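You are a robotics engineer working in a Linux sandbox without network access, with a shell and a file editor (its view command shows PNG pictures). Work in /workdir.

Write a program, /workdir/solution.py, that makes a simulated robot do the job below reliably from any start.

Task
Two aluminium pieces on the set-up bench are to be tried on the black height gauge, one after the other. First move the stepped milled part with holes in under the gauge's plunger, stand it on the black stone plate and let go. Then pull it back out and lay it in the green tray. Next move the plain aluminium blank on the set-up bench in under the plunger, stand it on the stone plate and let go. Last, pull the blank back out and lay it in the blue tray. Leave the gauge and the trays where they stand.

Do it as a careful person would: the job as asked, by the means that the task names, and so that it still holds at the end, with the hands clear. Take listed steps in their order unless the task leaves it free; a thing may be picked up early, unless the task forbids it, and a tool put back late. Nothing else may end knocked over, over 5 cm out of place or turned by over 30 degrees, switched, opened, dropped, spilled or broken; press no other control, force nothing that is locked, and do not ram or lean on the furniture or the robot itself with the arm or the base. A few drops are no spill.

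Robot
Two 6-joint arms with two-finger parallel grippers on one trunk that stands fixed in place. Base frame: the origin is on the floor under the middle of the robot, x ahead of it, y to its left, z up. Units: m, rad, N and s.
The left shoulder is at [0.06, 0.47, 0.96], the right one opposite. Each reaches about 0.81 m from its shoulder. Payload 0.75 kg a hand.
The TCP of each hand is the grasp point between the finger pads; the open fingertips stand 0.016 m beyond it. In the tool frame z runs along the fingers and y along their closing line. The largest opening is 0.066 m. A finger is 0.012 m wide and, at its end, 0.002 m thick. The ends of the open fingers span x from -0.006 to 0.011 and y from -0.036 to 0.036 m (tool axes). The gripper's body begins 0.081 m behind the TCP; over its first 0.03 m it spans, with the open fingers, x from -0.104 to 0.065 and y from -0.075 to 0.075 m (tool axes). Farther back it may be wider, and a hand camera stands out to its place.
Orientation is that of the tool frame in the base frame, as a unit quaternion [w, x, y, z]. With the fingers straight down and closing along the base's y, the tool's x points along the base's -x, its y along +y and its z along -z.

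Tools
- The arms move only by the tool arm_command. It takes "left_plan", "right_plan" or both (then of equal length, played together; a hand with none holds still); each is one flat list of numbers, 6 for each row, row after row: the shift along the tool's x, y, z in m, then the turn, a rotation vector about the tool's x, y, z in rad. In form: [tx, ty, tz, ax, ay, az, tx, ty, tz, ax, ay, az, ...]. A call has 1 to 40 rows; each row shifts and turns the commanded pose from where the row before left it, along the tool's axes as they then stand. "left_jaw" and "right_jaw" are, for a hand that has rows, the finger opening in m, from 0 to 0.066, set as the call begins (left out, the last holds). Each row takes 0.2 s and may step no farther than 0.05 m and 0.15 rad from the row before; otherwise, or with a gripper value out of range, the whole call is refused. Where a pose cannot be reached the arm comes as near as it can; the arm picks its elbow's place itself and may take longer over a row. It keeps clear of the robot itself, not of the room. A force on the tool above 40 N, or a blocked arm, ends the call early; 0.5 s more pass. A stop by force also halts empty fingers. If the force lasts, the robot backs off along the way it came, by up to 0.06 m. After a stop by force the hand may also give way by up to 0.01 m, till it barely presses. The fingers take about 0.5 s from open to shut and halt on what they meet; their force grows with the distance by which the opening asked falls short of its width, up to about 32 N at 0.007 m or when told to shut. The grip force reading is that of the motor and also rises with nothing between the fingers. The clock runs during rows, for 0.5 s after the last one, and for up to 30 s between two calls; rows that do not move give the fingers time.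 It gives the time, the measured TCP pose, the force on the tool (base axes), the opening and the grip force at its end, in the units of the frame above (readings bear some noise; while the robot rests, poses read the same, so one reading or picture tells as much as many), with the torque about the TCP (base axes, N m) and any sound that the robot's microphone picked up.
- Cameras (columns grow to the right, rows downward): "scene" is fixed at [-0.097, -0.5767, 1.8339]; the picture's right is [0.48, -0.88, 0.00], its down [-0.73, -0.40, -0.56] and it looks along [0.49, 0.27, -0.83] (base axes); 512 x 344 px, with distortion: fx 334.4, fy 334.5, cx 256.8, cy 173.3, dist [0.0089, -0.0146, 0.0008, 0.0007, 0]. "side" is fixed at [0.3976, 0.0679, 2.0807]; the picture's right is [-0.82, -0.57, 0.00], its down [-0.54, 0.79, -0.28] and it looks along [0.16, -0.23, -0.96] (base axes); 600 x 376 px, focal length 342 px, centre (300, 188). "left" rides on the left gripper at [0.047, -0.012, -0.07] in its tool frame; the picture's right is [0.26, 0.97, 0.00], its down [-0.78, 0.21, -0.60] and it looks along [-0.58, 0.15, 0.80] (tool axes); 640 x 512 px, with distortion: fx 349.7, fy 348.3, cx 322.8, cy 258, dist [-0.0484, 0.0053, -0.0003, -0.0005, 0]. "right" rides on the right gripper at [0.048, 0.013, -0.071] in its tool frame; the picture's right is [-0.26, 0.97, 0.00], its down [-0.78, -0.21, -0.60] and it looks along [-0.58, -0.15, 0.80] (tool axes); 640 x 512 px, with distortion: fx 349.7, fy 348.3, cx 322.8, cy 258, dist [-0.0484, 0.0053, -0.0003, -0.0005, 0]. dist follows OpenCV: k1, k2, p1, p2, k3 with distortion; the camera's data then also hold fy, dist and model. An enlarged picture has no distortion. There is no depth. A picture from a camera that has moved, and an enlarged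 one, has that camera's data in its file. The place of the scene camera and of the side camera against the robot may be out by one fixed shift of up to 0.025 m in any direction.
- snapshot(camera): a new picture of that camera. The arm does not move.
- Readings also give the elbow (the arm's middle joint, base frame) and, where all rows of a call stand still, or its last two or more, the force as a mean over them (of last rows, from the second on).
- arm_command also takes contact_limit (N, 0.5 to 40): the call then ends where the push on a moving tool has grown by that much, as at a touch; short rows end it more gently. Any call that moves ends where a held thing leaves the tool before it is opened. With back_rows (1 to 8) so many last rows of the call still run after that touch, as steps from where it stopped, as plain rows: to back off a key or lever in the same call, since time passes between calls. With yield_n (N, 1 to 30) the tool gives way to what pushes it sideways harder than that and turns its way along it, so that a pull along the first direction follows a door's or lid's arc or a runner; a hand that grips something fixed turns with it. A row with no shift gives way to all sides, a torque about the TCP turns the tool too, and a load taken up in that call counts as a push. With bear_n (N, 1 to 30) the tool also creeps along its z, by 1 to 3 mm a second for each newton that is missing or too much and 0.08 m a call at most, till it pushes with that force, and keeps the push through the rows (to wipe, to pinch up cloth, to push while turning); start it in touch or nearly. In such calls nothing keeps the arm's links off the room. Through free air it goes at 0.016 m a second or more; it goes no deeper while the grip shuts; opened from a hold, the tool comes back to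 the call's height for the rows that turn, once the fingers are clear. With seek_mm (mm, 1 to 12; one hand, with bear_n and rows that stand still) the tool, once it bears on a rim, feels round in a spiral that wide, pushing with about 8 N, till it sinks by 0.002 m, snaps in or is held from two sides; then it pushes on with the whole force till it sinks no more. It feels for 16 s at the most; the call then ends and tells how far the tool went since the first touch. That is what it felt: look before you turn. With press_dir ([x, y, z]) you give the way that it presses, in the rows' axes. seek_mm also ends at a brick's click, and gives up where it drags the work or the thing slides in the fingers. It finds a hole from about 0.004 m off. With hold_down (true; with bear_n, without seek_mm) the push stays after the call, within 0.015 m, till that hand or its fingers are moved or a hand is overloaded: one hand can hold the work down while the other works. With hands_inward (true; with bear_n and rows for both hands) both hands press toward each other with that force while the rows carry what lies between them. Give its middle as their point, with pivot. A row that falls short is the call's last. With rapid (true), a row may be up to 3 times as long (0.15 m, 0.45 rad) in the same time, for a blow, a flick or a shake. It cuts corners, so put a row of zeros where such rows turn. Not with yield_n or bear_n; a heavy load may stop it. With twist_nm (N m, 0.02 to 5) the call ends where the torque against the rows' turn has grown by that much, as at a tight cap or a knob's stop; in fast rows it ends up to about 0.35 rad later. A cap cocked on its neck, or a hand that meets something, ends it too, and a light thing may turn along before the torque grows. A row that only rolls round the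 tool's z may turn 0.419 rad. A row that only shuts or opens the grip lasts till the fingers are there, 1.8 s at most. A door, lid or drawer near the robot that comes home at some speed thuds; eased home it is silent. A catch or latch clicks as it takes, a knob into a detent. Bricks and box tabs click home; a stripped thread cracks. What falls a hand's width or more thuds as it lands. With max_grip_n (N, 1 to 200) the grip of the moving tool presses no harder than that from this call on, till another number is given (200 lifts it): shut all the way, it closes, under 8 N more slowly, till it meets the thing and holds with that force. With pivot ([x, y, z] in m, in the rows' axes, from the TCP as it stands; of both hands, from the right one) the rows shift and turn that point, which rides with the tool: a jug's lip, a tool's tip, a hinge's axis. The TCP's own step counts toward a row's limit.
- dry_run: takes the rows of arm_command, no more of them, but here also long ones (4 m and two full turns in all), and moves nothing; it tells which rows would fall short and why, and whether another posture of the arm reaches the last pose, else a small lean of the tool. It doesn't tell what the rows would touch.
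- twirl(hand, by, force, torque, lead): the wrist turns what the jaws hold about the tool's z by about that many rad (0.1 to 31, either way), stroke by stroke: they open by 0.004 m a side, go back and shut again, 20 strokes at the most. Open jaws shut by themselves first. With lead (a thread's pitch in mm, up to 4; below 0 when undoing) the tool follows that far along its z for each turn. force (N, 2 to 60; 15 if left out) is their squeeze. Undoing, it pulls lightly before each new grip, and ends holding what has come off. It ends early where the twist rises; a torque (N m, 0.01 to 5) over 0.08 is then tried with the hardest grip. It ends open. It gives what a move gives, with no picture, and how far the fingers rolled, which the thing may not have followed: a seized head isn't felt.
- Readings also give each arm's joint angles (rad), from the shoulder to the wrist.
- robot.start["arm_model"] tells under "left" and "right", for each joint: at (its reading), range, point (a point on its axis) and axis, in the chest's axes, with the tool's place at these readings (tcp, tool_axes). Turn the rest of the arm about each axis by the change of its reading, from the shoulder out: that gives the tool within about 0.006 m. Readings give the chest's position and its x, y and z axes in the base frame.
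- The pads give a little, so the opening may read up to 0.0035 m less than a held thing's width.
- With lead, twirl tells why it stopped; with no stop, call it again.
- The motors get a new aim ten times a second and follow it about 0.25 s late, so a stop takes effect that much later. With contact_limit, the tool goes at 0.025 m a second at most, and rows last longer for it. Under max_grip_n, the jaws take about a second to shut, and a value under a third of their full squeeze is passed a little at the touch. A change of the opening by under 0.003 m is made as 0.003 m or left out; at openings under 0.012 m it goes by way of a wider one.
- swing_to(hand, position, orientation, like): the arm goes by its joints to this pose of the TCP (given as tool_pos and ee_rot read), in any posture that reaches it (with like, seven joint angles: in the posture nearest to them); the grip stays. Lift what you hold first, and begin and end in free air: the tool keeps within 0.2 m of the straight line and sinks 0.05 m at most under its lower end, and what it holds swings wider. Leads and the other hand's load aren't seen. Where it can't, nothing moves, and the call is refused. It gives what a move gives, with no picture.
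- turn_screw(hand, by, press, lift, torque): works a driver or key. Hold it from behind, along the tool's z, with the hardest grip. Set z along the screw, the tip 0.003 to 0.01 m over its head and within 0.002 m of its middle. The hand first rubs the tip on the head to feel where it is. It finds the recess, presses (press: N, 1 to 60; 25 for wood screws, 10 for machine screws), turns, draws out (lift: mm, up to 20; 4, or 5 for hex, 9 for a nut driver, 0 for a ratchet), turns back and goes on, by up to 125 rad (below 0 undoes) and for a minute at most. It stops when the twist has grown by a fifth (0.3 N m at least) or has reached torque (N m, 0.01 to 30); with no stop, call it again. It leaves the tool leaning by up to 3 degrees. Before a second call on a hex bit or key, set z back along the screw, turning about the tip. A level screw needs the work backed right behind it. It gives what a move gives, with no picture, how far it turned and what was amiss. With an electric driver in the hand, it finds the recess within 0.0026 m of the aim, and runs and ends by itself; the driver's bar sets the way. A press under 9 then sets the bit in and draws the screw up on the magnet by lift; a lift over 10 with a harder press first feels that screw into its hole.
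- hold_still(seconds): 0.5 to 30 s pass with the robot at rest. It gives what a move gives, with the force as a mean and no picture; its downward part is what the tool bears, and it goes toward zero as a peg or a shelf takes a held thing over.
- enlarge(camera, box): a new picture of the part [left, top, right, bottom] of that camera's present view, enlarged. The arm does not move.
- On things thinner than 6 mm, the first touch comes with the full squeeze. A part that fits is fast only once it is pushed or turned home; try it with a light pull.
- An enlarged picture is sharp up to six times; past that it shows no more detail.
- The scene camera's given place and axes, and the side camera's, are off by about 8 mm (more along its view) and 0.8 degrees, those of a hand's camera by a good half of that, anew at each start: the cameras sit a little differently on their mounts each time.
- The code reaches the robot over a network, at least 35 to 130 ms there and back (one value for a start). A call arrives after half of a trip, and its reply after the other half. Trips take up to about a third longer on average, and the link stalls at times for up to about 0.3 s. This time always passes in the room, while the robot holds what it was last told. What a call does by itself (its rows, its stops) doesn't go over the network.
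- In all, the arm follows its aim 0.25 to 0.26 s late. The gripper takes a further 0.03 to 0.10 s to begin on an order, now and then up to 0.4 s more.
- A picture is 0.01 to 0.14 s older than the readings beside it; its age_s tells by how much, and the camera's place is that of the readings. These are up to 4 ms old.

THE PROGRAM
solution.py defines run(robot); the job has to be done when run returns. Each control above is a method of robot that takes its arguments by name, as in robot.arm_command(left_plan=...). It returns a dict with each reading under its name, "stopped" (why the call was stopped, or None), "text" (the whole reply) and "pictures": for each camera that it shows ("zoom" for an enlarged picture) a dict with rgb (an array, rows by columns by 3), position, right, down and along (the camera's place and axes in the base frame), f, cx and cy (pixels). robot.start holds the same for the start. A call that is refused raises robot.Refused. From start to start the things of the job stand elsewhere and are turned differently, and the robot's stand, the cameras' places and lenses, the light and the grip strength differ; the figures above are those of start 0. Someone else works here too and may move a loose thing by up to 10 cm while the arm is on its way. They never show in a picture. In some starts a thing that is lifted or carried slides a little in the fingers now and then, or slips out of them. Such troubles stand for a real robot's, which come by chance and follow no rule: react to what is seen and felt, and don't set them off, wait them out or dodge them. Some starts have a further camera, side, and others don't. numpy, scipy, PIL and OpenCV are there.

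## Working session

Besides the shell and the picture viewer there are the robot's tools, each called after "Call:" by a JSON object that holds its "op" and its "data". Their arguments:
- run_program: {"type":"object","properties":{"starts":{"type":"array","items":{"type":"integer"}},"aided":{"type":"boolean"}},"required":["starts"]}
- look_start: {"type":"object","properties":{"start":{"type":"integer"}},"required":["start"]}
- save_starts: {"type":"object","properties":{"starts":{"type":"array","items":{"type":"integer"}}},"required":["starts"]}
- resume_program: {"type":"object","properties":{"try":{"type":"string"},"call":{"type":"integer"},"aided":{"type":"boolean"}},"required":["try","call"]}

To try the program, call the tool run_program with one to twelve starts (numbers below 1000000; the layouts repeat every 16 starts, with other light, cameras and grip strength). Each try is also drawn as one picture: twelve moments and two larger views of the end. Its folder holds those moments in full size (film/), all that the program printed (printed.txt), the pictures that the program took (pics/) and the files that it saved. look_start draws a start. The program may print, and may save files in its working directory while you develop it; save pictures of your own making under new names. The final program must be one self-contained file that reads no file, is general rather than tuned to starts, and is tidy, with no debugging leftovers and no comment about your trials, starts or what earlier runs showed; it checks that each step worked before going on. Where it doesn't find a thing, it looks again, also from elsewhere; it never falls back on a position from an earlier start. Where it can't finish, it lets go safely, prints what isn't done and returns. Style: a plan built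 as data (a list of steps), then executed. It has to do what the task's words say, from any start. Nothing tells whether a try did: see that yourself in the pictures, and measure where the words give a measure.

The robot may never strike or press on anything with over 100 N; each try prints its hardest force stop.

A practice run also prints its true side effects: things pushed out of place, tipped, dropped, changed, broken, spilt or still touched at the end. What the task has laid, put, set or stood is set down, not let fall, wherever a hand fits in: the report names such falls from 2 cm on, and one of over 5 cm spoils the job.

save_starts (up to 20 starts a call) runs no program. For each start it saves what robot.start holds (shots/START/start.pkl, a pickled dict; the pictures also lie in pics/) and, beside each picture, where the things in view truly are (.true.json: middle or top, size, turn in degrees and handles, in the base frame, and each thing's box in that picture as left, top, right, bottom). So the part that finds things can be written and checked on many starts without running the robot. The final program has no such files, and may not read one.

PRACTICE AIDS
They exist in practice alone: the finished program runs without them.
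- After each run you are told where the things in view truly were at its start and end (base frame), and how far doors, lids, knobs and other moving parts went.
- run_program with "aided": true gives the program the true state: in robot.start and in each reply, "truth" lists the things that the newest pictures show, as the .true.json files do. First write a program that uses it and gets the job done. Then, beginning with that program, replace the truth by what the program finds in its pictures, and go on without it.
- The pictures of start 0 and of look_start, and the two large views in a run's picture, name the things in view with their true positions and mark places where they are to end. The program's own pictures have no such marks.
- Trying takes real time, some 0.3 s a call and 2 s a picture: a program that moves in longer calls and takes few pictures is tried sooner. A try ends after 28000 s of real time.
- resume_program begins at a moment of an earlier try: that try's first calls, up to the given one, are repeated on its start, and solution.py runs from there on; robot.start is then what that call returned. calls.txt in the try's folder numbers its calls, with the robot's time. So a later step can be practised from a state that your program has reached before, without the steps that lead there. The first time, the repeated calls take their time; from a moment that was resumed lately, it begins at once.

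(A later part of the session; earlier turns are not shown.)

```bash
cd /workdir && cat src/g_job*
```

```text
# --------------------------------------------------------------------------
# The job
# --------------------------------------------------------------------------

PLATE_YAWS = span(-67.5, 105, 7.5) * DEGREE
OFF_CENTRE = 0.017  # how far the middle of a piece may be from the plunger that tries it
TIPPING_COST = 15.0  # tipping a piece in under the plunger is for where the left hand cannot lift that
FETCHING_COST = 10.0  # lifting the plunger high is for a piece that has got behind it
NUDGING_COST = 30.0  # dragging or pushing a piece is for where no good grip reaches it
TILES = np.column_stack(combinations(WORK_MIDDLE[0], span(-0.8, 0.6, 0.2), BENCH))  # spots that a search looks at


class Job:
    """The steps of the job. Each says whether a look has shown it to be done."""

    def __init__(self, robot):
        self.gauge = Gauge()
        self.trays = blue, green = Tray("blue tray", 2), Tray("green tray", 1)
        self.things = {thing.name: thing for thing in (blue, self.gauge, green, milled_part(), blank())}
        self.map = Map(list(self.things.values()))
        self.cameras = [FixedCamera(robot, name, self.map) for name in ("scene", "side")
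                        if name in robot.start["pictures"]]
        self.arms = self.right, self.left = [Arm(robot, side, self.map) for side in ("right", "left")]
        self.acquainted = set()
        self.rise = 0.0  # how high the left hand holds the plunger

    # Steps

    def get_ready(self):
        """Swing each arm ahead by its waist alone, which takes it out of any doorway, and bring it to rest."""
        for arm in self.arms:
            for joints in (arm.joints * (0, 1, 1, 1, 1, 1), resting(arm)):
                arm.follow(joints[None], 0.04, learn=False)
            arm.anchor()
        return True

    def survey(self):
        pictures = {}
        for thing in self.things.values():
            if thing.pose is None:
                self.find(thing, pictures)
        return True

    def stand_on_plate(self, piece, tray):
        """Stand the piece before the plunger, turned so that it can be slid in and pulled out again."""
        self.get_bearings(self.right)
        goals = self.plunger_goals(piece, tray)
        starts = self.gauge.pose @ upright((-0.05, -0.042, PLATE_TOP), PLATE_YAWS)
        costs = np.minimum([self.helped_slide(piece, start, goals, LOW_RISE).cost for start in starts], 60.0)
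        if costs.min() > TIPPING_COST:
            costs = np.minimum(costs, [self.tipped_entry(piece, start, goals).cost for start in starts])
        self.carry(piece, lambda: self.plate_goals(piece, self.right, costs))
        return self.stands_on(piece, self.gauge)

    def slide_under(self, piece, tray):
        """Slide the piece in while the left hand holds the plunger up; where that cannot be done, tip it in.

        If it ends far off centre, it is slid once more, with the plunger riding on it.
        """
        def entry():
            goals = self.plunger_goals(piece, tray)
            helped = self.helped_slide(piece, piece.pose, goals, LOW_RISE)
            return best_of([helped, self.tipped_entry(piece, piece.pose, goals)])

        def centring():
            if not self.bears_plunger(piece):
                return Motion()
            goals, costs = self.plunger_goals(piece, tray)
            central = self.gauge.offset(goals[:, 0]) < OFF_CENTRE / 2
            motion = self.best_motion(piece, piece.pose, (goals[central], costs[central]), SLIDE)
            return motion if motion.cost < 25 else Motion()

        arm = self.right
        if not (self.is_under_plunger(piece) or centring().arm):
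            if not (self.stands_on(piece, self.gauge) and entry().cost < 45 or self.stand_on_plate(piece, tray)):
                return False
            arm = self.move(piece, entry).arm or arm
        self.look_at(arm, piece)
        if (self.gauge.offset(piece.pose) > OFF_CENTRE or not self.is_under_plunger(piece)) and centring().arm:
            self.look_at(self.move(piece, centring).arm or arm, piece)
        return self.is_under_plunger(piece)

    def pull_out(self, piece, tray):
        """Slide the piece out, if possible toward the arm that is to carry it on."""
        def plan():
            for user in (carrier, self.other(carrier)):
                goals = self.unblocked(piece, *self.plate_goals(piece, user))
                motion = self.best_motion(piece, piece.pose, goals, SLIDE)
                if motion.cost < 25:
                    return motion
            return best_of(self.detours(piece))

        arm = carrier = self.carrier(tray)
        if not self.is_clear_of_plunger(piece):
            arm = self.move(piece, plan).arm or arm
        self.look_at(arm, piece)
        return self.is_clear_of_plunger(piece)

    def lay(self, piece, tray):
        """Carry the piece to the tray; from where no one arm can do that, by way of the plate."""
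        if not (self.is_clear_of_plunger(piece) or self.pull_out(piece, tray)):
            return False
        self.look_at(self.carrier(tray), tray, 0.22)
        direct = self.best_motion(piece, piece.pose, self.tray_goals(piece, tray))
        if direct.arm is None and not self.stands_on(piece, self.gauge):
            self.carry(piece, lambda: self.plate_goals(piece, self.carrier(tray)))
        self.carry(piece, lambda: self.tray_goals(piece, tray))
        self.look_at(self.carrier(tray), tray, 0.22)
        return self.stands_on(piece, tray)

    def stand_clear(self):
        for arm in self.arms:
            self.rest(arm)
        return True

    # Where the pieces are, and where they may go

    @staticmethod
    def stands_on(piece, stand):
        if isinstance(stand, Tray):
            return stand.margin(apply(piece.pose, piece.points)).min() > 0.0
        return stand.margin(piece.place) > 0.004

    def bears_plunger(self, piece):
        return piece.gap_to(self.gauge.place, piece.pose) < 0.0

    def is_under_plunger(self, piece):
        return piece.gap_to(self.gauge.place, piece.pose) < -0.005

    def is_clear_of_plunger(self, piece):
        return piece.gap_to(self.gauge.place, piece.pose) > 0.008

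    def nearest_arm(self, body):
        return min(self.arms, key=lambda arm: arm.distance(body.place))

    def other(self, arm):
        return self.left if arm is self.right else self.right

    def carrier(self, tray):
        """The arm that takes a piece from the gauge to the tray."""
        return self.nearest_arm(tray if self.left.distance(self.gauge.place) < 0.8 else self.gauge)

    def plunger_goals(self, piece, tray):
        """Poses of the piece under the plunger, best if central and if it is easy to pull out again."""
        yaw, short = combinations(span(-60, 85, 5) * DEGREE, span(0.0, piece.length / 2 - 0.012, 0.006))
        goals = self.gauge.pose @ upright(UP * PLATE_TOP - short[:, None] * level(yaw), yaw)
        pulls = [holds(self.carrier(tray), piece, goal, SLIDE, [self.gauge])[1].min(initial=np.inf) for goal in goals]
        return least(goals[:, None], pulls + (short / 0.01) ** 2, len(goals))

    def plate_goals(self, piece, arm, yaw_costs=np.zeros(len(PLATE_YAWS))):
        """Poses on the plate that are clear of the plunger, toward the arm's side."""
        x, y, turns = combinations(span(-0.06, -0.02, 0.008), span(-0.05, 0.06, 0.008), range(len(PLATE_YAWS)))
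        goals = self.gauge.pose @ upright(np.c_[x, y, np.full(len(x), PLATE_TOP)], PLATE_YAWS[turns])
        places = goals[:, :3, 3]
        beyond = arm.distance(places) - min(arm.distance(self.gauge.place) - 0.06, 0.71)
        costs = (np.maximum(0.028 - self.gauge.margin(places), 0) / 0.009) ** 2 + (beyond / 0.02) ** 2
        return free_goals(piece, goals, costs + yaw_costs[turns], self.map.placed(but=piece))

    def tray_goals(self, piece, tray):
        x, y, yaws = combinations(span(-0.075, 0.075, 0.025), span(-0.066, 0.066, 0.022), span(0, 165, 15) * DEGREE)
        goals = tray.pose @ upright(np.c_[x, y, np.full(len(x), TRAY_FLOOR)], yaws)
        return free_goals(piece, goals, (x ** 2 + y ** 2) / 0.05 ** 2, self.map.placed(but=piece))

    def handy_goals(self, piece, arm, turns):
        """Poses close to the piece's, on its level, that point better at the arm or are at an easier distance."""
        def awkwardness(poses):
            swing = wrapped(bearing(poses[..., 0]) - bearing(poses[..., :3, 3] - arm.chain.shoulder), np.pi)
            return (swing / 0.44) ** 2 + ((arm.distance(poses[..., :3, 3]) - 0.63 + 0.04 * np.abs(swing)) / 0.04) ** 2

        x, y, yaws = combinations(span(-0.08, 0.08, 0.02), span(-0.08, 0.08, 0.02), turns)
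        goals = piece.pose @ upright(np.c_[x, y, np.zeros(len(x))], yaws)
        costs = awkwardness(goals) + (x ** 2 + y ** 2) / 0.08 ** 2
        return self.nearby_goals(piece, goals, np.where(costs < awkwardness(piece.pose) - 0.3, costs, np.inf))

    def nearby_goals(self, piece, goals, costs):
        """Those of the goals on the piece's level where it stands firmly and to which it can slide."""
        places = goals[:, :3, 3]
        usable = self.map.is_level(places, 0.018) & (self.map.floor(places) == self.map.floor(piece.place))
        goals = free_goals(piece, goals, np.where(usable, costs, np.inf), self.map.placed(but=piece))
        return self.unblocked(piece, *goals)

    def unblocked(self, piece, routes, costs):
        """Those of the goals that the piece can get to without meeting a plunger that hangs beside it."""
        if self.bears_plunger(piece) or len(routes) == 0:
            return routes, costs
        changes = difference(routes[:, 0], piece.pose)
        changes[:, 5] = wrapped(changes[:, 5], np.pi)
        gaps = [piece.gap_to(self.gauge.place, nudged(piece.pose, share * changes)) for share in span(0.0, 1.0, 0.05)]
        room = np.min(gaps, axis=0) - min(gaps[0][0] - 0.004, 0.004)
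        return least(routes, costs + cramp(room, 0.008), len(routes))

    def righting_goals(self, piece):
        """Poses in the nearest tray, tipped on an edge: best those from which the piece comes to stand."""
        tray = min(self.trays, key=lambda tray: np.linalg.norm(tray.place - piece.place))
        angles = np.outer((1, -1), (0, 15, 30, 42, 90, 105, 138, 150, 165, 180)).ravel() * DEGREE
        attitudes = frame(np.vstack([turn(AHEAD, angles), turn(LEFT, angles)])) @ frame(position=-piece.middle)
        attitudes = shifted(attitudes, -np.outer(apply(attitudes, piece.points)[..., 2].min(1), UP))
        x, y, yaws = combinations((-0.045, 0.0, 0.045), (-0.04, 0.04), span(0, 165, 15) * DEGREE)
        spots = tray.pose @ upright(np.c_[x, y, np.full(len(x), TRAY_FLOOR)], yaws)
        goals = (spots[:, None] @ attitudes).reshape(-1, 4, 4)
        goals = np.concatenate([goals, goals @ upright(np.zeros(3), np.pi)])
        leans = piece.lean(goals) / DEGREE
        others = [body for body in self.map.placed(but=piece) if body is not tray]
        costs = np.where(leans < 45, (leans / 20) ** 2, 40 + leans / 5)
        return goals, costs + cramp(clearance(piece.points, shifted(goals, UP * 0.03), others), 0.03)

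    def helped_slide(self, piece, pose, goals, rise, manner=SLIDE):
        """The right hand's best Motion on the plate while the left hand holds the plunger up by rise."""
        hold = self.left.pose if self.left.held else plunger_hold(self.left, self.gauge, rise)
        if hold is None or self.gauge.margin(pose[:3, 3]) < 0.0:
            return Motion()
        obstacles = [self.gauge.lifted(rise), hand_body("left", KNOB_WIDTH, hold)]
        return plan_motion(self.right, piece, pose, *goals, manner, obstacles)._replace(rise=rise)

    def tipped_entry(self, piece, pose, goals):
        """The best Motion in under the plunger for one hand alone."""
        routes, costs = tipping_routes(piece, pose, *goals, self.gauge)
        others = self.map.placed(but=piece)
        return plan_motion(self.nearest_arm(self.gauge), piece, pose, routes, costs + TIPPING_COST, SLIDE, others)

    def best_motion(self, piece, pose, goals, manner=LIFT):
        """The best Motion of either arm from pose to one of the goals. A lifted piece has to have a free way."""
        others = self.map.placed(but=piece)
        motions = [plan_motion(arm, piece, pose, *goals, manner, others) for arm in self.arms]
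        for motion in sorted(motions, key=lambda motion: motion.cost):
            if motion.manner != LIFT or carrying_way(motion.arm, piece, squared(motion.hold), pose @ motion.hold,
                                                     motion.way[-1], others) is not None:
                return motion
        return Motion()

    def can_slide(self, piece):
        """Whether the piece is in no tray, which would go along."""
        return not any(self.stands_on(piece, tray) for tray in self.trays)

    def regrips(self, piece):
        """Motions in which a hand grips a piece and makes it handier for one arm or the other."""
        motions = [self.recall(piece, SLIDE)]
        for user in (arm for arm in self.arms if arm.distance(piece.place) < 0.92):
            goals = self.handy_goals(piece, user, span(-90, 75, 15) * DEGREE)
            motions.append(self.best_motion(piece, piece.pose, goals))
            if self.can_slide(piece):
                motions.append(self.best_motion(piece, piece.pose, goals, SLIDE))
        return [motion for motion in motions if motion.arm]

    def recall(self, piece, manner):
        """The Motion that brings a piece back to the front of the plate while the plunger is held high."""
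        goals, costs = self.plate_goals(piece, self.right)
        return self.helped_slide(piece, piece.pose, (goals, costs + FETCHING_COST), HIGH_RISE, manner)

    def fetches(self, piece):
        """Motions that slide a piece toward the robot, the farther the better, by whatever hold is to be had."""
        x, y, yaws = combinations(span(-0.06, -0.01, 0.01), span(-0.04, 0.04, 0.01), span(-30, 30, 15) * DEGREE)
        goals = upright(piece.place + np.c_[x, y, np.zeros(len(x))], piece.yaw + yaws)
        goals = self.nearby_goals(piece, goals, (x + 0.06) / 0.003 + (y / 0.03) ** 2 + (yaws / 0.4) ** 2)
        motions = self.recall(piece, FETCH), self.best_motion(piece, piece.pose, goals, FETCH)
        return [motion for motion in motions if motion.cost < 60]

    def nudges(self, piece):
        """The best Motion of shut fingers to draw a piece nearer, and to push it round to where it can be gripped.

        A push is the better, the less it matters if the piece falls short or goes wide.
        """
        def grip_cost(pose):
            return min(holds(arm, piece, pose, SLIDE, others)[1].min(initial=NUDGING_COST) for arm in self.arms)

        def leads_on(motion):
            with piece.supposed_at(motion.goal):
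                return self.regrips(piece)

        others, options = self.map.placed(but=piece), []
        drag = best_of(plan_drag(arm, piece, *self.handy_goals(piece, user, 0.0), others)
< truncated lines 274-357 >
... piece.fallen = False

    def hand_view(self, arm):
        view = arm.view()
        view.screens = {hand: hand.pose for hand in self.busy_hands(arm)}
        return view

    def glance(self, arm):
        """Where a hand has brought a piece near the gauge, let the gauge show where that hand is."""
        if self.gauge.margin(arm.pose[:3, 3]) > -0.04:
            fit = self.map.fit(self.hand_view(arm), {self.gauge: self.gauge.pose})
            if fit.overall - fit.strain > SURE:
                self.map.learn(fit)

    def look_at(self, arm, body, distance=0.14):
        """Have the arm's camera see a body: close up, then from farther off, then where a search finds it."""
        self.get_bearings(arm)
        if isinstance(body, Piece):
            self.map.loosen(body, body.doubt(0.004, 0.03), keep=1.0)
        for attempt in range(6):
            if attempt == 2 and isinstance(body, Piece):
                self.find_fallen(body)
                if body.is_tilted:
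                    raise Setback(f"the {body.name} has fallen over")
            elif attempt in (2, 4):
                self.find(body)
            point = body.place + UP * (PLUNGER_TIP if body is self.gauge else 0.02)
            joints = viewpoint(arm, point, distance + 0.07 * (attempt % 2), self.obstacles(arm))
            if joints is None:
                raise Setback(f"the {body.name} is out of the {arm.side} hand's sight")
            self.travel(arm, joints)
            if self.map.sight(self.hand_view(arm), body, 0.12):
                return
        raise Setback(f"the {body.name} is not where it seemed to be")

    def get_bearings(self, arm):
        """Before an arm first goes near anything, it looks at the gauge to learn how far its readings are off."""
        if arm not in self.acquainted:
            self.acquainted.add(arm)
            self.look_at(arm, self.gauge, 0.25)
            self.look_at(arm, self.gauge, 0.16)

    # Moving

    def busy_hands(self, arm):
        """The other hand, if it holds something; else it is at rest."""
        return [hand_body(other.side, other.gap, other.pose) for other in self.arms if other is not arm and other.held]

    def obstacles(self, arm):
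        """What an empty hand has to keep clear of."""
        return [self.gauge.lifted(self.rise) if body is self.gauge and self.rise else body
                for body in self.map.placed()] + self.busy_hands(arm)

    def rest(self, arm):
        if not arm.held and np.abs(arm.joints - resting(arm)).max() > 0.2:
            arm.follow(travelling_way(arm, resting(arm), self.obstacles(arm)), 0.04, learn=False)

    def travel(self, arm, joints):
        self.rest(self.other(arm))
        arm.follow(travelling_way(arm, joints, self.obstacles(arm)), 0.04, learn=False)

    def come_near(self, arm, pose, body, looks=0):
        """Bring the hand just short of a pose at the body, and say whether the body shows there, unmoved.

        The more looks from farther off have found it there, the less clearly it has to show.
        """
        before = body.pose
        self.travel(arm, arm.joints_for(backed(pose, STAND_OFF)))
        arm.reach(backed(pose, LOOKOUT), 0.004)
        seen = self.map.sight(self.hand_view(arm), body, 0.05, SEEN - 0.06 * looks)
        if seen and separation(body.pose, before) < 0.008:
            return True
        self.look_at(arm, body)
        return False

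    @staticmethod
    def close_on(arm, pose, body, width, force):
        """Go in to the pose and shut the fingers; their opening has to show the width of the body."""
        arm.reach(backed(pose, 0.035), 0.002)
        arm.reach(pose)
        hold = inverse(body.pose) @ arm.pose
        arm.held = Held(body, squared(hold) if isinstance(body, Piece) and not body.is_tilted else hold, width)
        arm.jaw(0.0, force)
        if abs(arm.gap - width) > 0.0065:
            raise Setback(f"the {arm.side} hand has not got the {body.name}")

    def move(self, piece, plan):
        """Look at the piece, grip it, carry out the Motion that plan() gives then, let go, and return that Motion."""
        motion = plan()
        self.hold_plunger(motion.rise)
        self.look_at(motion.arm or self.nearest_arm(piece), piece)
        for looks in range(4):
            motion = plan()
            self.hold_plunger(motion.rise)
            if motion.arm is None:
                return motion
            arm = motion.arm
            if not self.come_near(arm, piece.pose @ motion.hold, piece, looks):
                continue
            if motion.manner in (DRAG, PUSH):
                self.nudge(arm, piece, motion)
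            else:
                self.close_on(arm, piece.pose @ motion.hold, piece, motion.width, 200.0)
                (self.lift_over if motion.manner == LIFT else self.slide)(arm, motion.way)
                self.set_down(arm)
            self.hold_plunger(0.0)
            return motion
        raise Setback(f"the {piece.name} does not keep its place")

    def slide(self, arm, way):
        """Slide the held piece along the way, with an early glance at the gauge. A stretched arm leans on it."""
        piece = arm.held.body
        way = [partway(arm.pose, way[0], 0.5), way[0]] if len(way) == 1 else way
        for i, pose in enumerate(way, 1):
            lifted = apply(pose @ inverse(arm.held.hold), piece.points)[:, 2].min() > piece.place[2] + 0.004
            stretched = min(arm.joints[2], arm.joints_for(pose)[2]) < 0.8
            arm.bias *= lifted == (arm.load > 0)
            arm.load = piece.mass if lifted else -0.3 if stretched else -0.1
            arm.line(pose, 0.008, learn=False)
            if i == 1:
                self.glance(arm)
            goal = pose if lifted else shifted(pose, UP * (arm.pose - pose)[2, 3])
            arm.settle(goal, 0.002, 3 if i == len(way) else 1)

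    def lift_over(self, arm, way):
        """Lift the held piece and bring it to just above the end of the way."""
        piece = arm.held.body
        route = carrying_way(arm, piece, arm.held.hold, arm.pose, way[-1], self.map.placed(but=piece))
        if route is None:
            raise Setback(f"there is no free way for the {piece.name}")
        arm.load = piece.mass
        arm.reach(arm.pose_at(route[0]), 0.003)
        for part in np.array_split(route[1:], len(route) // 7 + 1):
            arm.follow(part, 0.016)
        self.glance(arm)
        arm.reach(shifted(way[-1], UP * 0.006), 0.0025)

    def nudge(self, arm, piece, motion):
        """Take shut fingers along the way of the Motion, bearing down if they drag, and take the hand off."""
        way, dragging = piece.pose @ motion.way, motion.manner == DRAG
        arm.jaw(0.0, 10.0)
        try:
            arm.reach(way[0], 0.003)
            arm.load = -0.9 * dragging
            for pose in way[1:]:
                arm.line(pose, 0.006, learn=False)
            piece.pose = motion.goal
        finally:
            self.map.loosen(piece, piece.doubt(0.01, 0.3), keep=1.0)
            arm.load = 0.0
            if dragging:
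                arm.line(shifted(arm.pose, UP * HOOK_DEPTH), 0.006, learn=False)
            arm.line(backed(arm.pose, STAND_OFF))
            arm.jaw(OPEN)

    def carry(self, piece, goals):
        """Carry the piece to one of goals(); where that is hard or cannot be done, first to a handier pose."""
        def plan():
            nonlocal direct
            wanted = goals()
            direct = self.best_motion(piece, piece.pose, wanted)
            if direct.cost < wanted[1].min(initial=np.inf) + 6:
                return direct
            options = [(motion.cost + min(self.best_motion(piece, motion.goal, wanted).cost, 100) + 3 * moves, motion)
                       for motion in self.detours(piece)]
            return min([(direct.cost, direct), *options], key=lambda option: option[0])[1]

        direct = None
        for moves in range(5):
            motion = self.move(piece, plan)
            if motion.arm is None:
                break
            self.look_at(motion.arm, piece)
            if motion is direct:
                return
        raise Setback(f"the {piece.name} lies where no hand can carry it from")

    def note_place(self, arm, doubt):
        """Put the held piece on the map, upright on what is under it, and say how high above that it is."""
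        piece = arm.held.body
        pose = arm.pose @ inverse(arm.held.hold)
        middle = apply(pose, piece.middle)
        piece.fallen |= piece.is_tilted
        piece.pose = upright(np.r_[middle[:2], self.map.floor(middle)], bearing(pose[:, 0]))
        self.map.loosen(piece, piece.doubt(doubt, 14 * doubt), keep=1.0)
        return (apply(pose, piece.points)[:, 2].min() if piece.fallen else pose[2, 3]) - piece.place[2]

    def set_down(self, arm):
        """Lower the held piece onto what is under it, let go, and draw the hand back."""
        arm.line(shifted(arm.pose, -UP * (self.note_place(arm, 0.006) + 0.004)), 0.006, learn=False)
        self.release(arm)

    def put_by(self, arm):
        """Bring the held piece, upright, over the nearest level spot that has room for it, and set it down."""
        piece, steps = arm.held.body, span(-0.08, 0.08, 0.01)
        height = max(self.note_place(arm, 0.0), 0.0) + piece.place[2]
        places = piece.place + np.column_stack(combinations(steps, steps, 0.0))
        costs = np.linalg.norm(places - piece.place, axis=1) / 0.003
        places[:, 2] = self.map.floor(places)
        costs[~self.map.is_level(places, 0.012) | (places[:, 2] > height)] = np.inf
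        goals = free_goals(piece, upright(places, piece.yaw), costs, self.map.placed(but=piece))[0]
        if len(goals) and not piece.fallen:
            arm.line(shifted(goals[0, 0], UP * (height - goals[0, 0, 2, 3])) @ arm.held.hold, 0.008)
        self.set_down(arm)

    @staticmethod
    def release(arm):
        """Stop bearing down, so that the hand does not sag; then open it and draw it back."""
        pose, arm.load, arm.bias = arm.pose, 0.0, np.zeros((2, 6))
        with suppress(Setback):
            arm.follow(arm.joints[None], 0.01, learn=False)
        arm.jaw(OPEN)
        arm.held = None
        arm.line(backed(pose, 0.03), 0.01)
        arm.line(backed(pose, STAND_OFF))

    def hold_plunger(self, rise):
        """Have the left hand hold the plunger up by rise, or, if that is zero, not at all."""
        if rise != self.rise:
            self.let_go()
            if rise:
                self.lift_plunger(rise)

    def lift_plunger(self, rise):
        """Have the left hand take the plunger by its knob and lift it."""
        arm, gauge = self.left, self.gauge
        self.look_at(arm, gauge, 0.16)
        for looks in range(3):
            hold = plunger_hold(arm, gauge, rise)
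            if hold is None:
                raise Setback("the plunger is out of the left hand's reach")
            grip = inverse(gauge.pose) @ hold
            if self.come_near(arm, hold, gauge, looks):
                self.close_on(arm, gauge.pose @ grip, gauge, KNOB_WIDTH, 14.0)
                arm.line(shifted(arm.pose, UP * rise), 0.006)
                arm.settle(shifted(gauge.pose @ arm.held.hold, UP * rise), 0.003)
                self.rise = rise
                return
        raise Setback("the gauge does not show clearly")

    def lower_plunger(self):
        """Ease the plunger down till it all but rests, on a piece if one is under it, and let go."""
        arm = self.left
        tops = [PLATE_TOP + body.height for body in self.map.placed()
                if isinstance(body, Piece) and self.bears_plunger(body)]
        rise = max(tops + [PLUNGER_TIP]) - PLUNGER_TIP + 0.003
        arm.line(shifted(self.gauge.pose @ arm.held.hold, UP * rise), 0.005, learn=False)
        self.rise = 0.0
        self.release(arm)

    def let_go(self):
        """Set down whatever the hands still hold."""
        for arm in self.arms:
            if arm.held and arm.held.body is self.gauge:
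                self.lower_plunger()
            elif arm.held and abs(arm.gap - arm.held.width) < 0.0065:
                self.put_by(arm)
            elif arm.held:
                self.note_place(arm, 0.02)
                arm.held.body.fallen = True
                self.release(arm)
        return True

    def set_right(self, piece):
        """Find where a fallen piece has come to rest; unless it stands, turn it upright, if need be in stages."""
        def plan():
            goals = self.righting_goals(piece)
            return best_of(plan_righting(arm, piece, *goals, self.map.placed(but=piece)) for arm in self.arms)

        for _ in range(4):
            if piece.fallen:
                self.find_fallen(piece)
            if not piece.is_tilted:
                return True
            if self.move(piece, plan).arm is None:
                raise Setback(f"there is no way to grip the fallen {piece.name}")
        return False

    def recover(self):
        """Put in order what a setback has left behind."""
        return self.let_go() and all(self.set_right(body) for body in self.map.placed() if isinstance(body, Piece))


Step = namedtuple("Step", "words action things")

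PLAN = [
    Step("bring the arms to rest", Job.get_ready, ()),
    Step("find the gauge, the trays and the pieces", Job.survey, ()),
    Step("stand the milled part on the stone plate", Job.stand_on_plate, ("milled part", "green tray")),
    Step("move the milled part in under the plunger and let go", Job.slide_under, ("milled part", "green tray")),
    Step("pull the milled part back out", Job.pull_out, ("milled part", "green tray")),
    Step("lay the milled part in the green tray", Job.lay, ("milled part", "green tray")),
    Step("stand the blank on the stone plate", Job.stand_on_plate, ("blank", "blue tray")),
    Step("move the blank in under the plunger and let go", Job.slide_under, ("blank", "blue tray")),
    Step("pull the blank back out", Job.pull_out, ("blank", "blue tray")),
    Step("lay the blank in the blue tray", Job.lay, ("blank", "blue tray")),
    Step("take the hands clear", Job.stand_clear, ()),
]
TRIES = 8


def attempt(action, *arguments):
    """Run an action, and say whether it worked."""
    try:
        return action(*arguments)
    except Setback as setback:
        print("Setback:", setback)
        return False


def run(robot):
    """Carry out the plan. Where a step keeps failing, let go, take the hands clear and say what is not done."""
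    job = Job(robot)
    for number, step in enumerate(PLAN):
        things = [job.things[name] for name in step.things]
        if any(attempt(job.recover) and attempt(step.action, job, *things) for _ in range(TRIES)):
            print("Done:", step.words)
        else:
            any(attempt(job.let_go) for _ in range(TRIES))
            attempt(job.stand_clear)
            print("Not done:", "; ".join(left.words for left in PLAN[number:-1]))
            return
```

```bash
cd /workdir && sed -n 270,362p src/g_job.py; cat src/d_map.py
```

```text
                return self.regrips(piece)

        others, options = self.map.placed(but=piece), []
        drag = best_of(plan_drag(arm, piece, *self.handy_goals(piece, user, 0.0), others)
                       for arm in self.arms for user in self.arms)
        for push in (push for arm in self.arms for push in pushes(arm, piece, others)):
            if len(self.nearby_goals(piece, push.goal[None], 0.0)[0]) and grip_cost(push.goal) < NUDGING_COST:
                outcomes = push.goal, partway(piece.pose, push.goal, 0.7), shifted(push.goal, AHEAD * 0.007)
                away = max(push.goal[0, 3] - piece.place[0], 0.0) / 0.002
                options.append(push._replace(cost=push.cost + away + np.mean([grip_cost(end) for end in outcomes])))
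        push = next(filter(leads_on, sorted(options, key=lambda push: push.cost)[:20]), Motion())
        return [motion._replace(cost=motion.cost + NUDGING_COST) for motion in (drag, push) if motion.arm]

    def detours(self, piece):
        """Motions that make a piece handier, with a grip if there is a good one."""
        motions = self.regrips(piece)
        if best_of(motions).cost > NUDGING_COST and self.can_slide(piece):
            motions += self.fetches(piece)
        if best_of(motions).cost > NUDGING_COST and self.can_slide(piece):
            motions += self.nudges(piece)
        return motions

    # Looking

    def fixed_fits(self, body, tiles, pictures):
        """Seek the body on each tile with the fixed cameras; what looks like it is judged in a picture of its own."""
        for camera in self.cameras:
            for tile in tiles:
                key = camera, tile[1]
                if key not in pictures:
                    pictures[key] = camera.enlarged(tile, 0.2)
                fit = pictures[key] and self.map.search(camera.view(pictures[key]), body, tile, 0.14)
                if fit and merit(fit, body) > SEEN:
                    picture = camera.enlarged(apply(fit.placed[body], body.middle), max(body.radius + 0.04, 0.15))
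                    yield picture and self.map.search(camera.view(picture), body, fit.placed[body][:3, 3], 0.03)

    def hand_fits(self, body, tiles):
        """Seek the body on each tile with the hand that is nearer to it."""
        for tile in tiles:
            arm = min(self.arms, key=lambda arm: arm.distance(tile))
            joints = viewpoint(arm, tile, 0.25 + body.radius, self.obstacles(arm))
            if joints is not None:
                self.travel(arm, joints)
                yield self.map.search(arm.view(), body, tile, 0.16)

    def find(self, body, pictures=None):
        """Search the whole bench for a body, with the fixed cameras and, where they leave doubt, with the hands."""
        def tiles():
            guesses = [best.placed[body]] if best else [body.pose, *self.map.placed().values()]
            near = next((pose[:3, 3] for pose in guesses if pose is not None), TILES.mean(0))
            return sorted(TILES, key=lambda tile: np.linalg.norm(tile - near))

        def weigh(fits, enough):
            nonlocal best, score
            for fit in filter(None, fits):
                if merit(fit, body) > score:
                    best, score = fit, merit(fit, body)
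                if score > enough:
                    return

        self.stand_clear()
        self.map.misses[body] += [] if body.pose is None else [body.place]
        best, score = None, SEEN + 0.04
        weigh(self.fixed_fits(body, tiles(), {} if pictures is None else pictures), max(body.sure, CERTAIN))
        if score < SURE:
            weigh(self.hand_fits(body, tiles()), SURE)
        if best is None:
            self.map.misses[body].clear()
            raise Setback(f"the {body.name} is not to be found")
        self.map.adopt(best, body)
        if isinstance(body, Piece):
            self.map.loosen(body, body.doubt(0.015, 0.1))

    def find_fallen(self, piece):
        """Find a piece that may lie any way up near its place, by what all the cameras show of it together."""
        self.stand_clear()
        pictures = {camera: camera.enlarged(piece.place, 0.14) for camera in self.cameras}
        looks = [self.map.look(camera.view(picture), piece) for camera, picture in pictures.items() if picture]
        arm = self.nearest_arm(piece)
        for arm, distance in ((self.other(arm), 0.22), (arm, 0.22), (arm, 0.15)):
            joints = viewpoint(arm, piece.place + UP * 0.02, distance, self.obstacles(arm))
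            if joints is not None:
                self.get_bearings(arm)
                self.travel(arm, joints)
                looks.append(self.map.look(self.hand_view(arm), piece))
        if not (looks and self.map.search_fallen(looks, piece, 0.1)):
            self.find(piece)
        piece.fallen = False

    def hand_view(self, arm):
        view = arm.view()
        view.screens = {hand: hand.pose for hand in self.busy_hands(arm)}
        return view


# --------------------------------------------------------------------------
# The map: where the things, the cameras and the hands truly are
# --------------------------------------------------------------------------

LEVEL_STEP = np.array([0.003, 0.003, 0.0, 0.0, 0.0, 0.06])  # about how far the nearest upright guess is off


def merit(fit, body):
    """How believable a fit of the body is."""
    return fit.quality[body] - fit.strain


class Map:
    """One Kalman filter over the places of the bodies and the errors of the eyes, which are cameras and arms."""

    def __init__(self, bodies):
        self.bodies, self.rows, self.spread = bodies, {}, np.zeros((0, 0))
        self.misses = {body: [] for body in bodies}  # where a close look has not found it

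    def loosen(self, part, doubt, keep=0.0):
        """Keep only that share of the part's old doubt and its ties to the others, and add a new doubt."""
        if part not in self.rows:
            self.rows[part] = len(self.spread) + np.arange(len(doubt))
            self.spread = np.pad(self.spread, (0, len(doubt)))
        rows = self.rows[part]
        self.spread[:, rows] *= keep
        self.spread.T[:, rows] *= keep
        self.spread[rows, rows] += np.square(doubt)

    def placed(self, but=None):
        return {body: body.pose for body in self.bodies if body.pose is not None and body is not but}

    def prior(self, view, placed):
        """How the camera and the bodies hang on the filter's numbers, and the covariance that this gives them."""
        slopes = np.zeros((6 + 6 * len(placed), len(self.spread)))
        slopes[:6, self.rows[view.eye]] = view.eye.slopes()
        for i, body in enumerate(placed):
            slopes[6 + 6 * i + np.arange(6), self.rows[body]] = 1.0
        noise = np.r_[[0.0007] * 3, [0.002] * 3, [0.0006, 0.0006, 1e-5, 1e-5, 1e-5, 0.004] * len(placed)]
        return slopes, slopes @ self.spread @ slopes.T + np.diag(noise ** 2)

    def learn(self, fit):
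        """Pass what a fit has shown on to the bodies and the eyes."""
        slopes, prior = self.prior(fit.view, fit.placed)
        gain = self.spread @ slopes.T @ inverse(prior)
        self.spread -= gain @ (prior - fit.spread) @ gain.T
        self.spread = (self.spread + self.spread.T) / 2
        for part, rows in self.rows.items():
            part.adjust(gain[rows] @ fit.change)

    def fit(self, view, placed):
        return find_camera(view, self.prior(view, placed)[1], placed)

    def look(self, view, body):
        """A view made ready for seeking the body: its camera is fitted to the other bodies."""
        others = self.placed(but=body)
        known = self.fit(view, others)
        return view, self.prior(view, others)[1], known.camera if known.overall > SEEN else view.pose

    def search(self, view, body, centre, radius):
        """The best fit of the body, upright within radius of centre; None if the view shows no place for it."""
        poses = self.standing(view, body, centre, radius)
        found = find_body([self.look(view, body)], self.placed(but=body), body, poses, LEVEL_STEP) if len(poses) else []
        return max((fits[0] for fits in found), key=lambda fit: merit(fit, body), default=None)

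    def search_fallen(self, looks, piece, radius):
        """Adopt the pose of a piece, any way up, that all the looks bear out best; say whether there is one."""
        def belief(fits):
            return np.mean([merit(fit, piece) for fit in fits]) - 0.07 * (tilt_of(fits[0].placed[piece]) > 0.001)

        guesses = [(self.standing(looks[-1][0], piece, piece.place, radius), LEVEL_STEP)]
        for attitudes in (piece.lying(), Rotation.random(4000, 0).as_matrix()):
            guesses.append((self.tumbled(piece, attitudes, radius), np.repeat([0.003, 0.09], 3)))
        found = [fits for poses, step in guesses if len(poses)
                 for fits in find_body(looks, self.placed(but=piece), piece, poses, step)]
        best = max(found, key=belief)
        if belief(best) > 0.45:
            self.adopt(best[-1], piece)
        return belief(best) > 0.45

    def adopt(self, fit, body):
        """Put the body where a search has found it."""
        body.pose = fit.placed[body]
        self.loosen(body, body.doubt(0.1, 0.5))
        placed = self.placed()
        self.learn(refine(fit.view, self.prior(fit.view, placed)[1], fit.camera, placed, (3, 2, 2)))

    def sight(self, view, body, radius, enough=SEEN):
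        """Look for the body in a view, first where it should be and then within radius; learn from it if it shows."""
        fit = self.fit(view, {body: body.pose, **self.placed(but=body)})
        if merit(fit, body) < body.sure and not body.is_tilted:
            other = self.search(view, body, body.place, radius)
            if other and merit(other, body) > max(merit(fit, body) + 0.05, SEEN):
                self.adopt(other, body)
                return True
        if merit(fit, body) > enough:
            self.learn(fit)
        return merit(fit, body) > enough

    def floor(self, points):
        """The height of the bench, or of the tray or plate that lies on it, under each of the points."""
        heights = np.full(np.shape(points)[:-1], BENCH)
        for stand in self.placed():
            if isinstance(stand, Stand):
                heights = np.maximum(heights, stand.height_under(points))
        return heights

    def is_level(self, places, radius):
        """Whether the floor is of one height all round each of the places."""
        return np.ptp(self.floor(places[:, None] + level(span(0, 315, 45) * DEGREE) * radius), axis=1) == 0

    def tumbled(self, piece, attitudes, radius):
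        """Poses of a piece in those attitudes within radius of its place, let down so that they rest on two sides."""
        centre, cells, steps = piece.place, span(-0.16, 0.16, 0.002), span(-radius, radius, 0.007)
        ground = self.floor(centre + np.stack(np.meshgrid(cells, cells, 0.0), -1)[:, :, 0]).astype(np.float32)
        spots, sides = np.column_stack(combinations(steps, steps)), level(span(0, 315, 45) * DEGREE)
        poses = []
        for attitude in frame(attitudes) @ frame(position=-piece.middle):
            points = apply(attitude, piece.points)
            points = points[points[:, 2] < 0.008]
            rises = look_up(ground, (spots[:, None] + points[:, :2] - cells[0]) / 0.002) - points[:, 2]
            touching = rises > rises.max(1, keepdims=True) - 0.007
            steady = (touching @ (points @ sides.T > 0).astype(np.float32)).all(1)
            poses.append(shifted(attitude, np.c_[spots + centre[:2], rises.max(1) - 0.002][steady]))
        return np.concatenate(poses)

    def standing(self, view, body, centre, radius):
        """Upright poses that the body could have, in view and within reach of the job."""
        steps = span(-radius, radius, 0.005 if isinstance(body, Piece) else 0.007)
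        spots = np.column_stack(combinations(centre[0] + steps, centre[1] + steps, BENCH))
        if isinstance(body, Piece):
            spots[:, 2] = self.floor(spots)
        keep = view.shows(spots + UP * 0.02) & (np.abs(spots[:, :2] - WORK_MIDDLE) < WORK_HALF).all(1)
        for other in self.placed(but=body):
            keep &= other.distance(spots + UP * 0.016) > 0.014
        for miss in self.misses[body] if isinstance(view.eye, FixedCamera) else []:
            keep &= np.linalg.norm(spots - miss, axis=1) > 0.025
        if body.colour is not None:
            ring = level(span(0, 315, 45) * DEGREE) * 0.08
            keep &= view.coloured(spots[:, None] + ring, body.colour).mean(1) > 0.6
        return upright(spots[keep, None], body.yaws + (0.0 if body.pose is None else body.yaw)).reshape(-1, 4, 4)


class FixedCamera:
    """A camera that stands in the room, a little off its given place."""

    DOUBT = np.array([0.015] * 3 + [0.012] * 3)

    def __init__(self, robot, name, chart):
        self.robot, self.name = robot, name
        self.picture = robot.start["pictures"][name]
        self.pose = camera_pose(self.picture)
        chart.loosen(self, self.DOUBT)

    def slopes(self):
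        return np.eye(6)

    def adjust(self, change):
        self.pose = nudged(self.pose, change)

    def enlarged(self, centre, radius):
        """An enlarged picture of what lies within radius of centre; None if that is out of sight."""
        x, y, depth = apply(inverse(self.pose), centre)
        size = np.array(self.picture["rgb"].shape[1::-1])
        pixel = np.array([x, y]) / depth * self.picture["f"] + (self.picture["cx"], self.picture["cy"])
        if depth < 0.1 or np.any(np.abs(pixel - size / 2) > size / 2 + 0.5 * radius / depth * self.picture["f"]):
            return None
        half = size / size[1] * np.clip(radius / depth * self.picture["f"], size[1] / 12, size[1] / 2)
        pixel = np.clip(pixel, half, size - half)
        corners = np.r_[pixel - half, pixel + half].round().astype(int).tolist()
        return self.robot.enlarge(camera=self.name, box=corners)["pictures"]["zoom"]

    def view(self, picture):
        return View(picture, self, self.pose)
```

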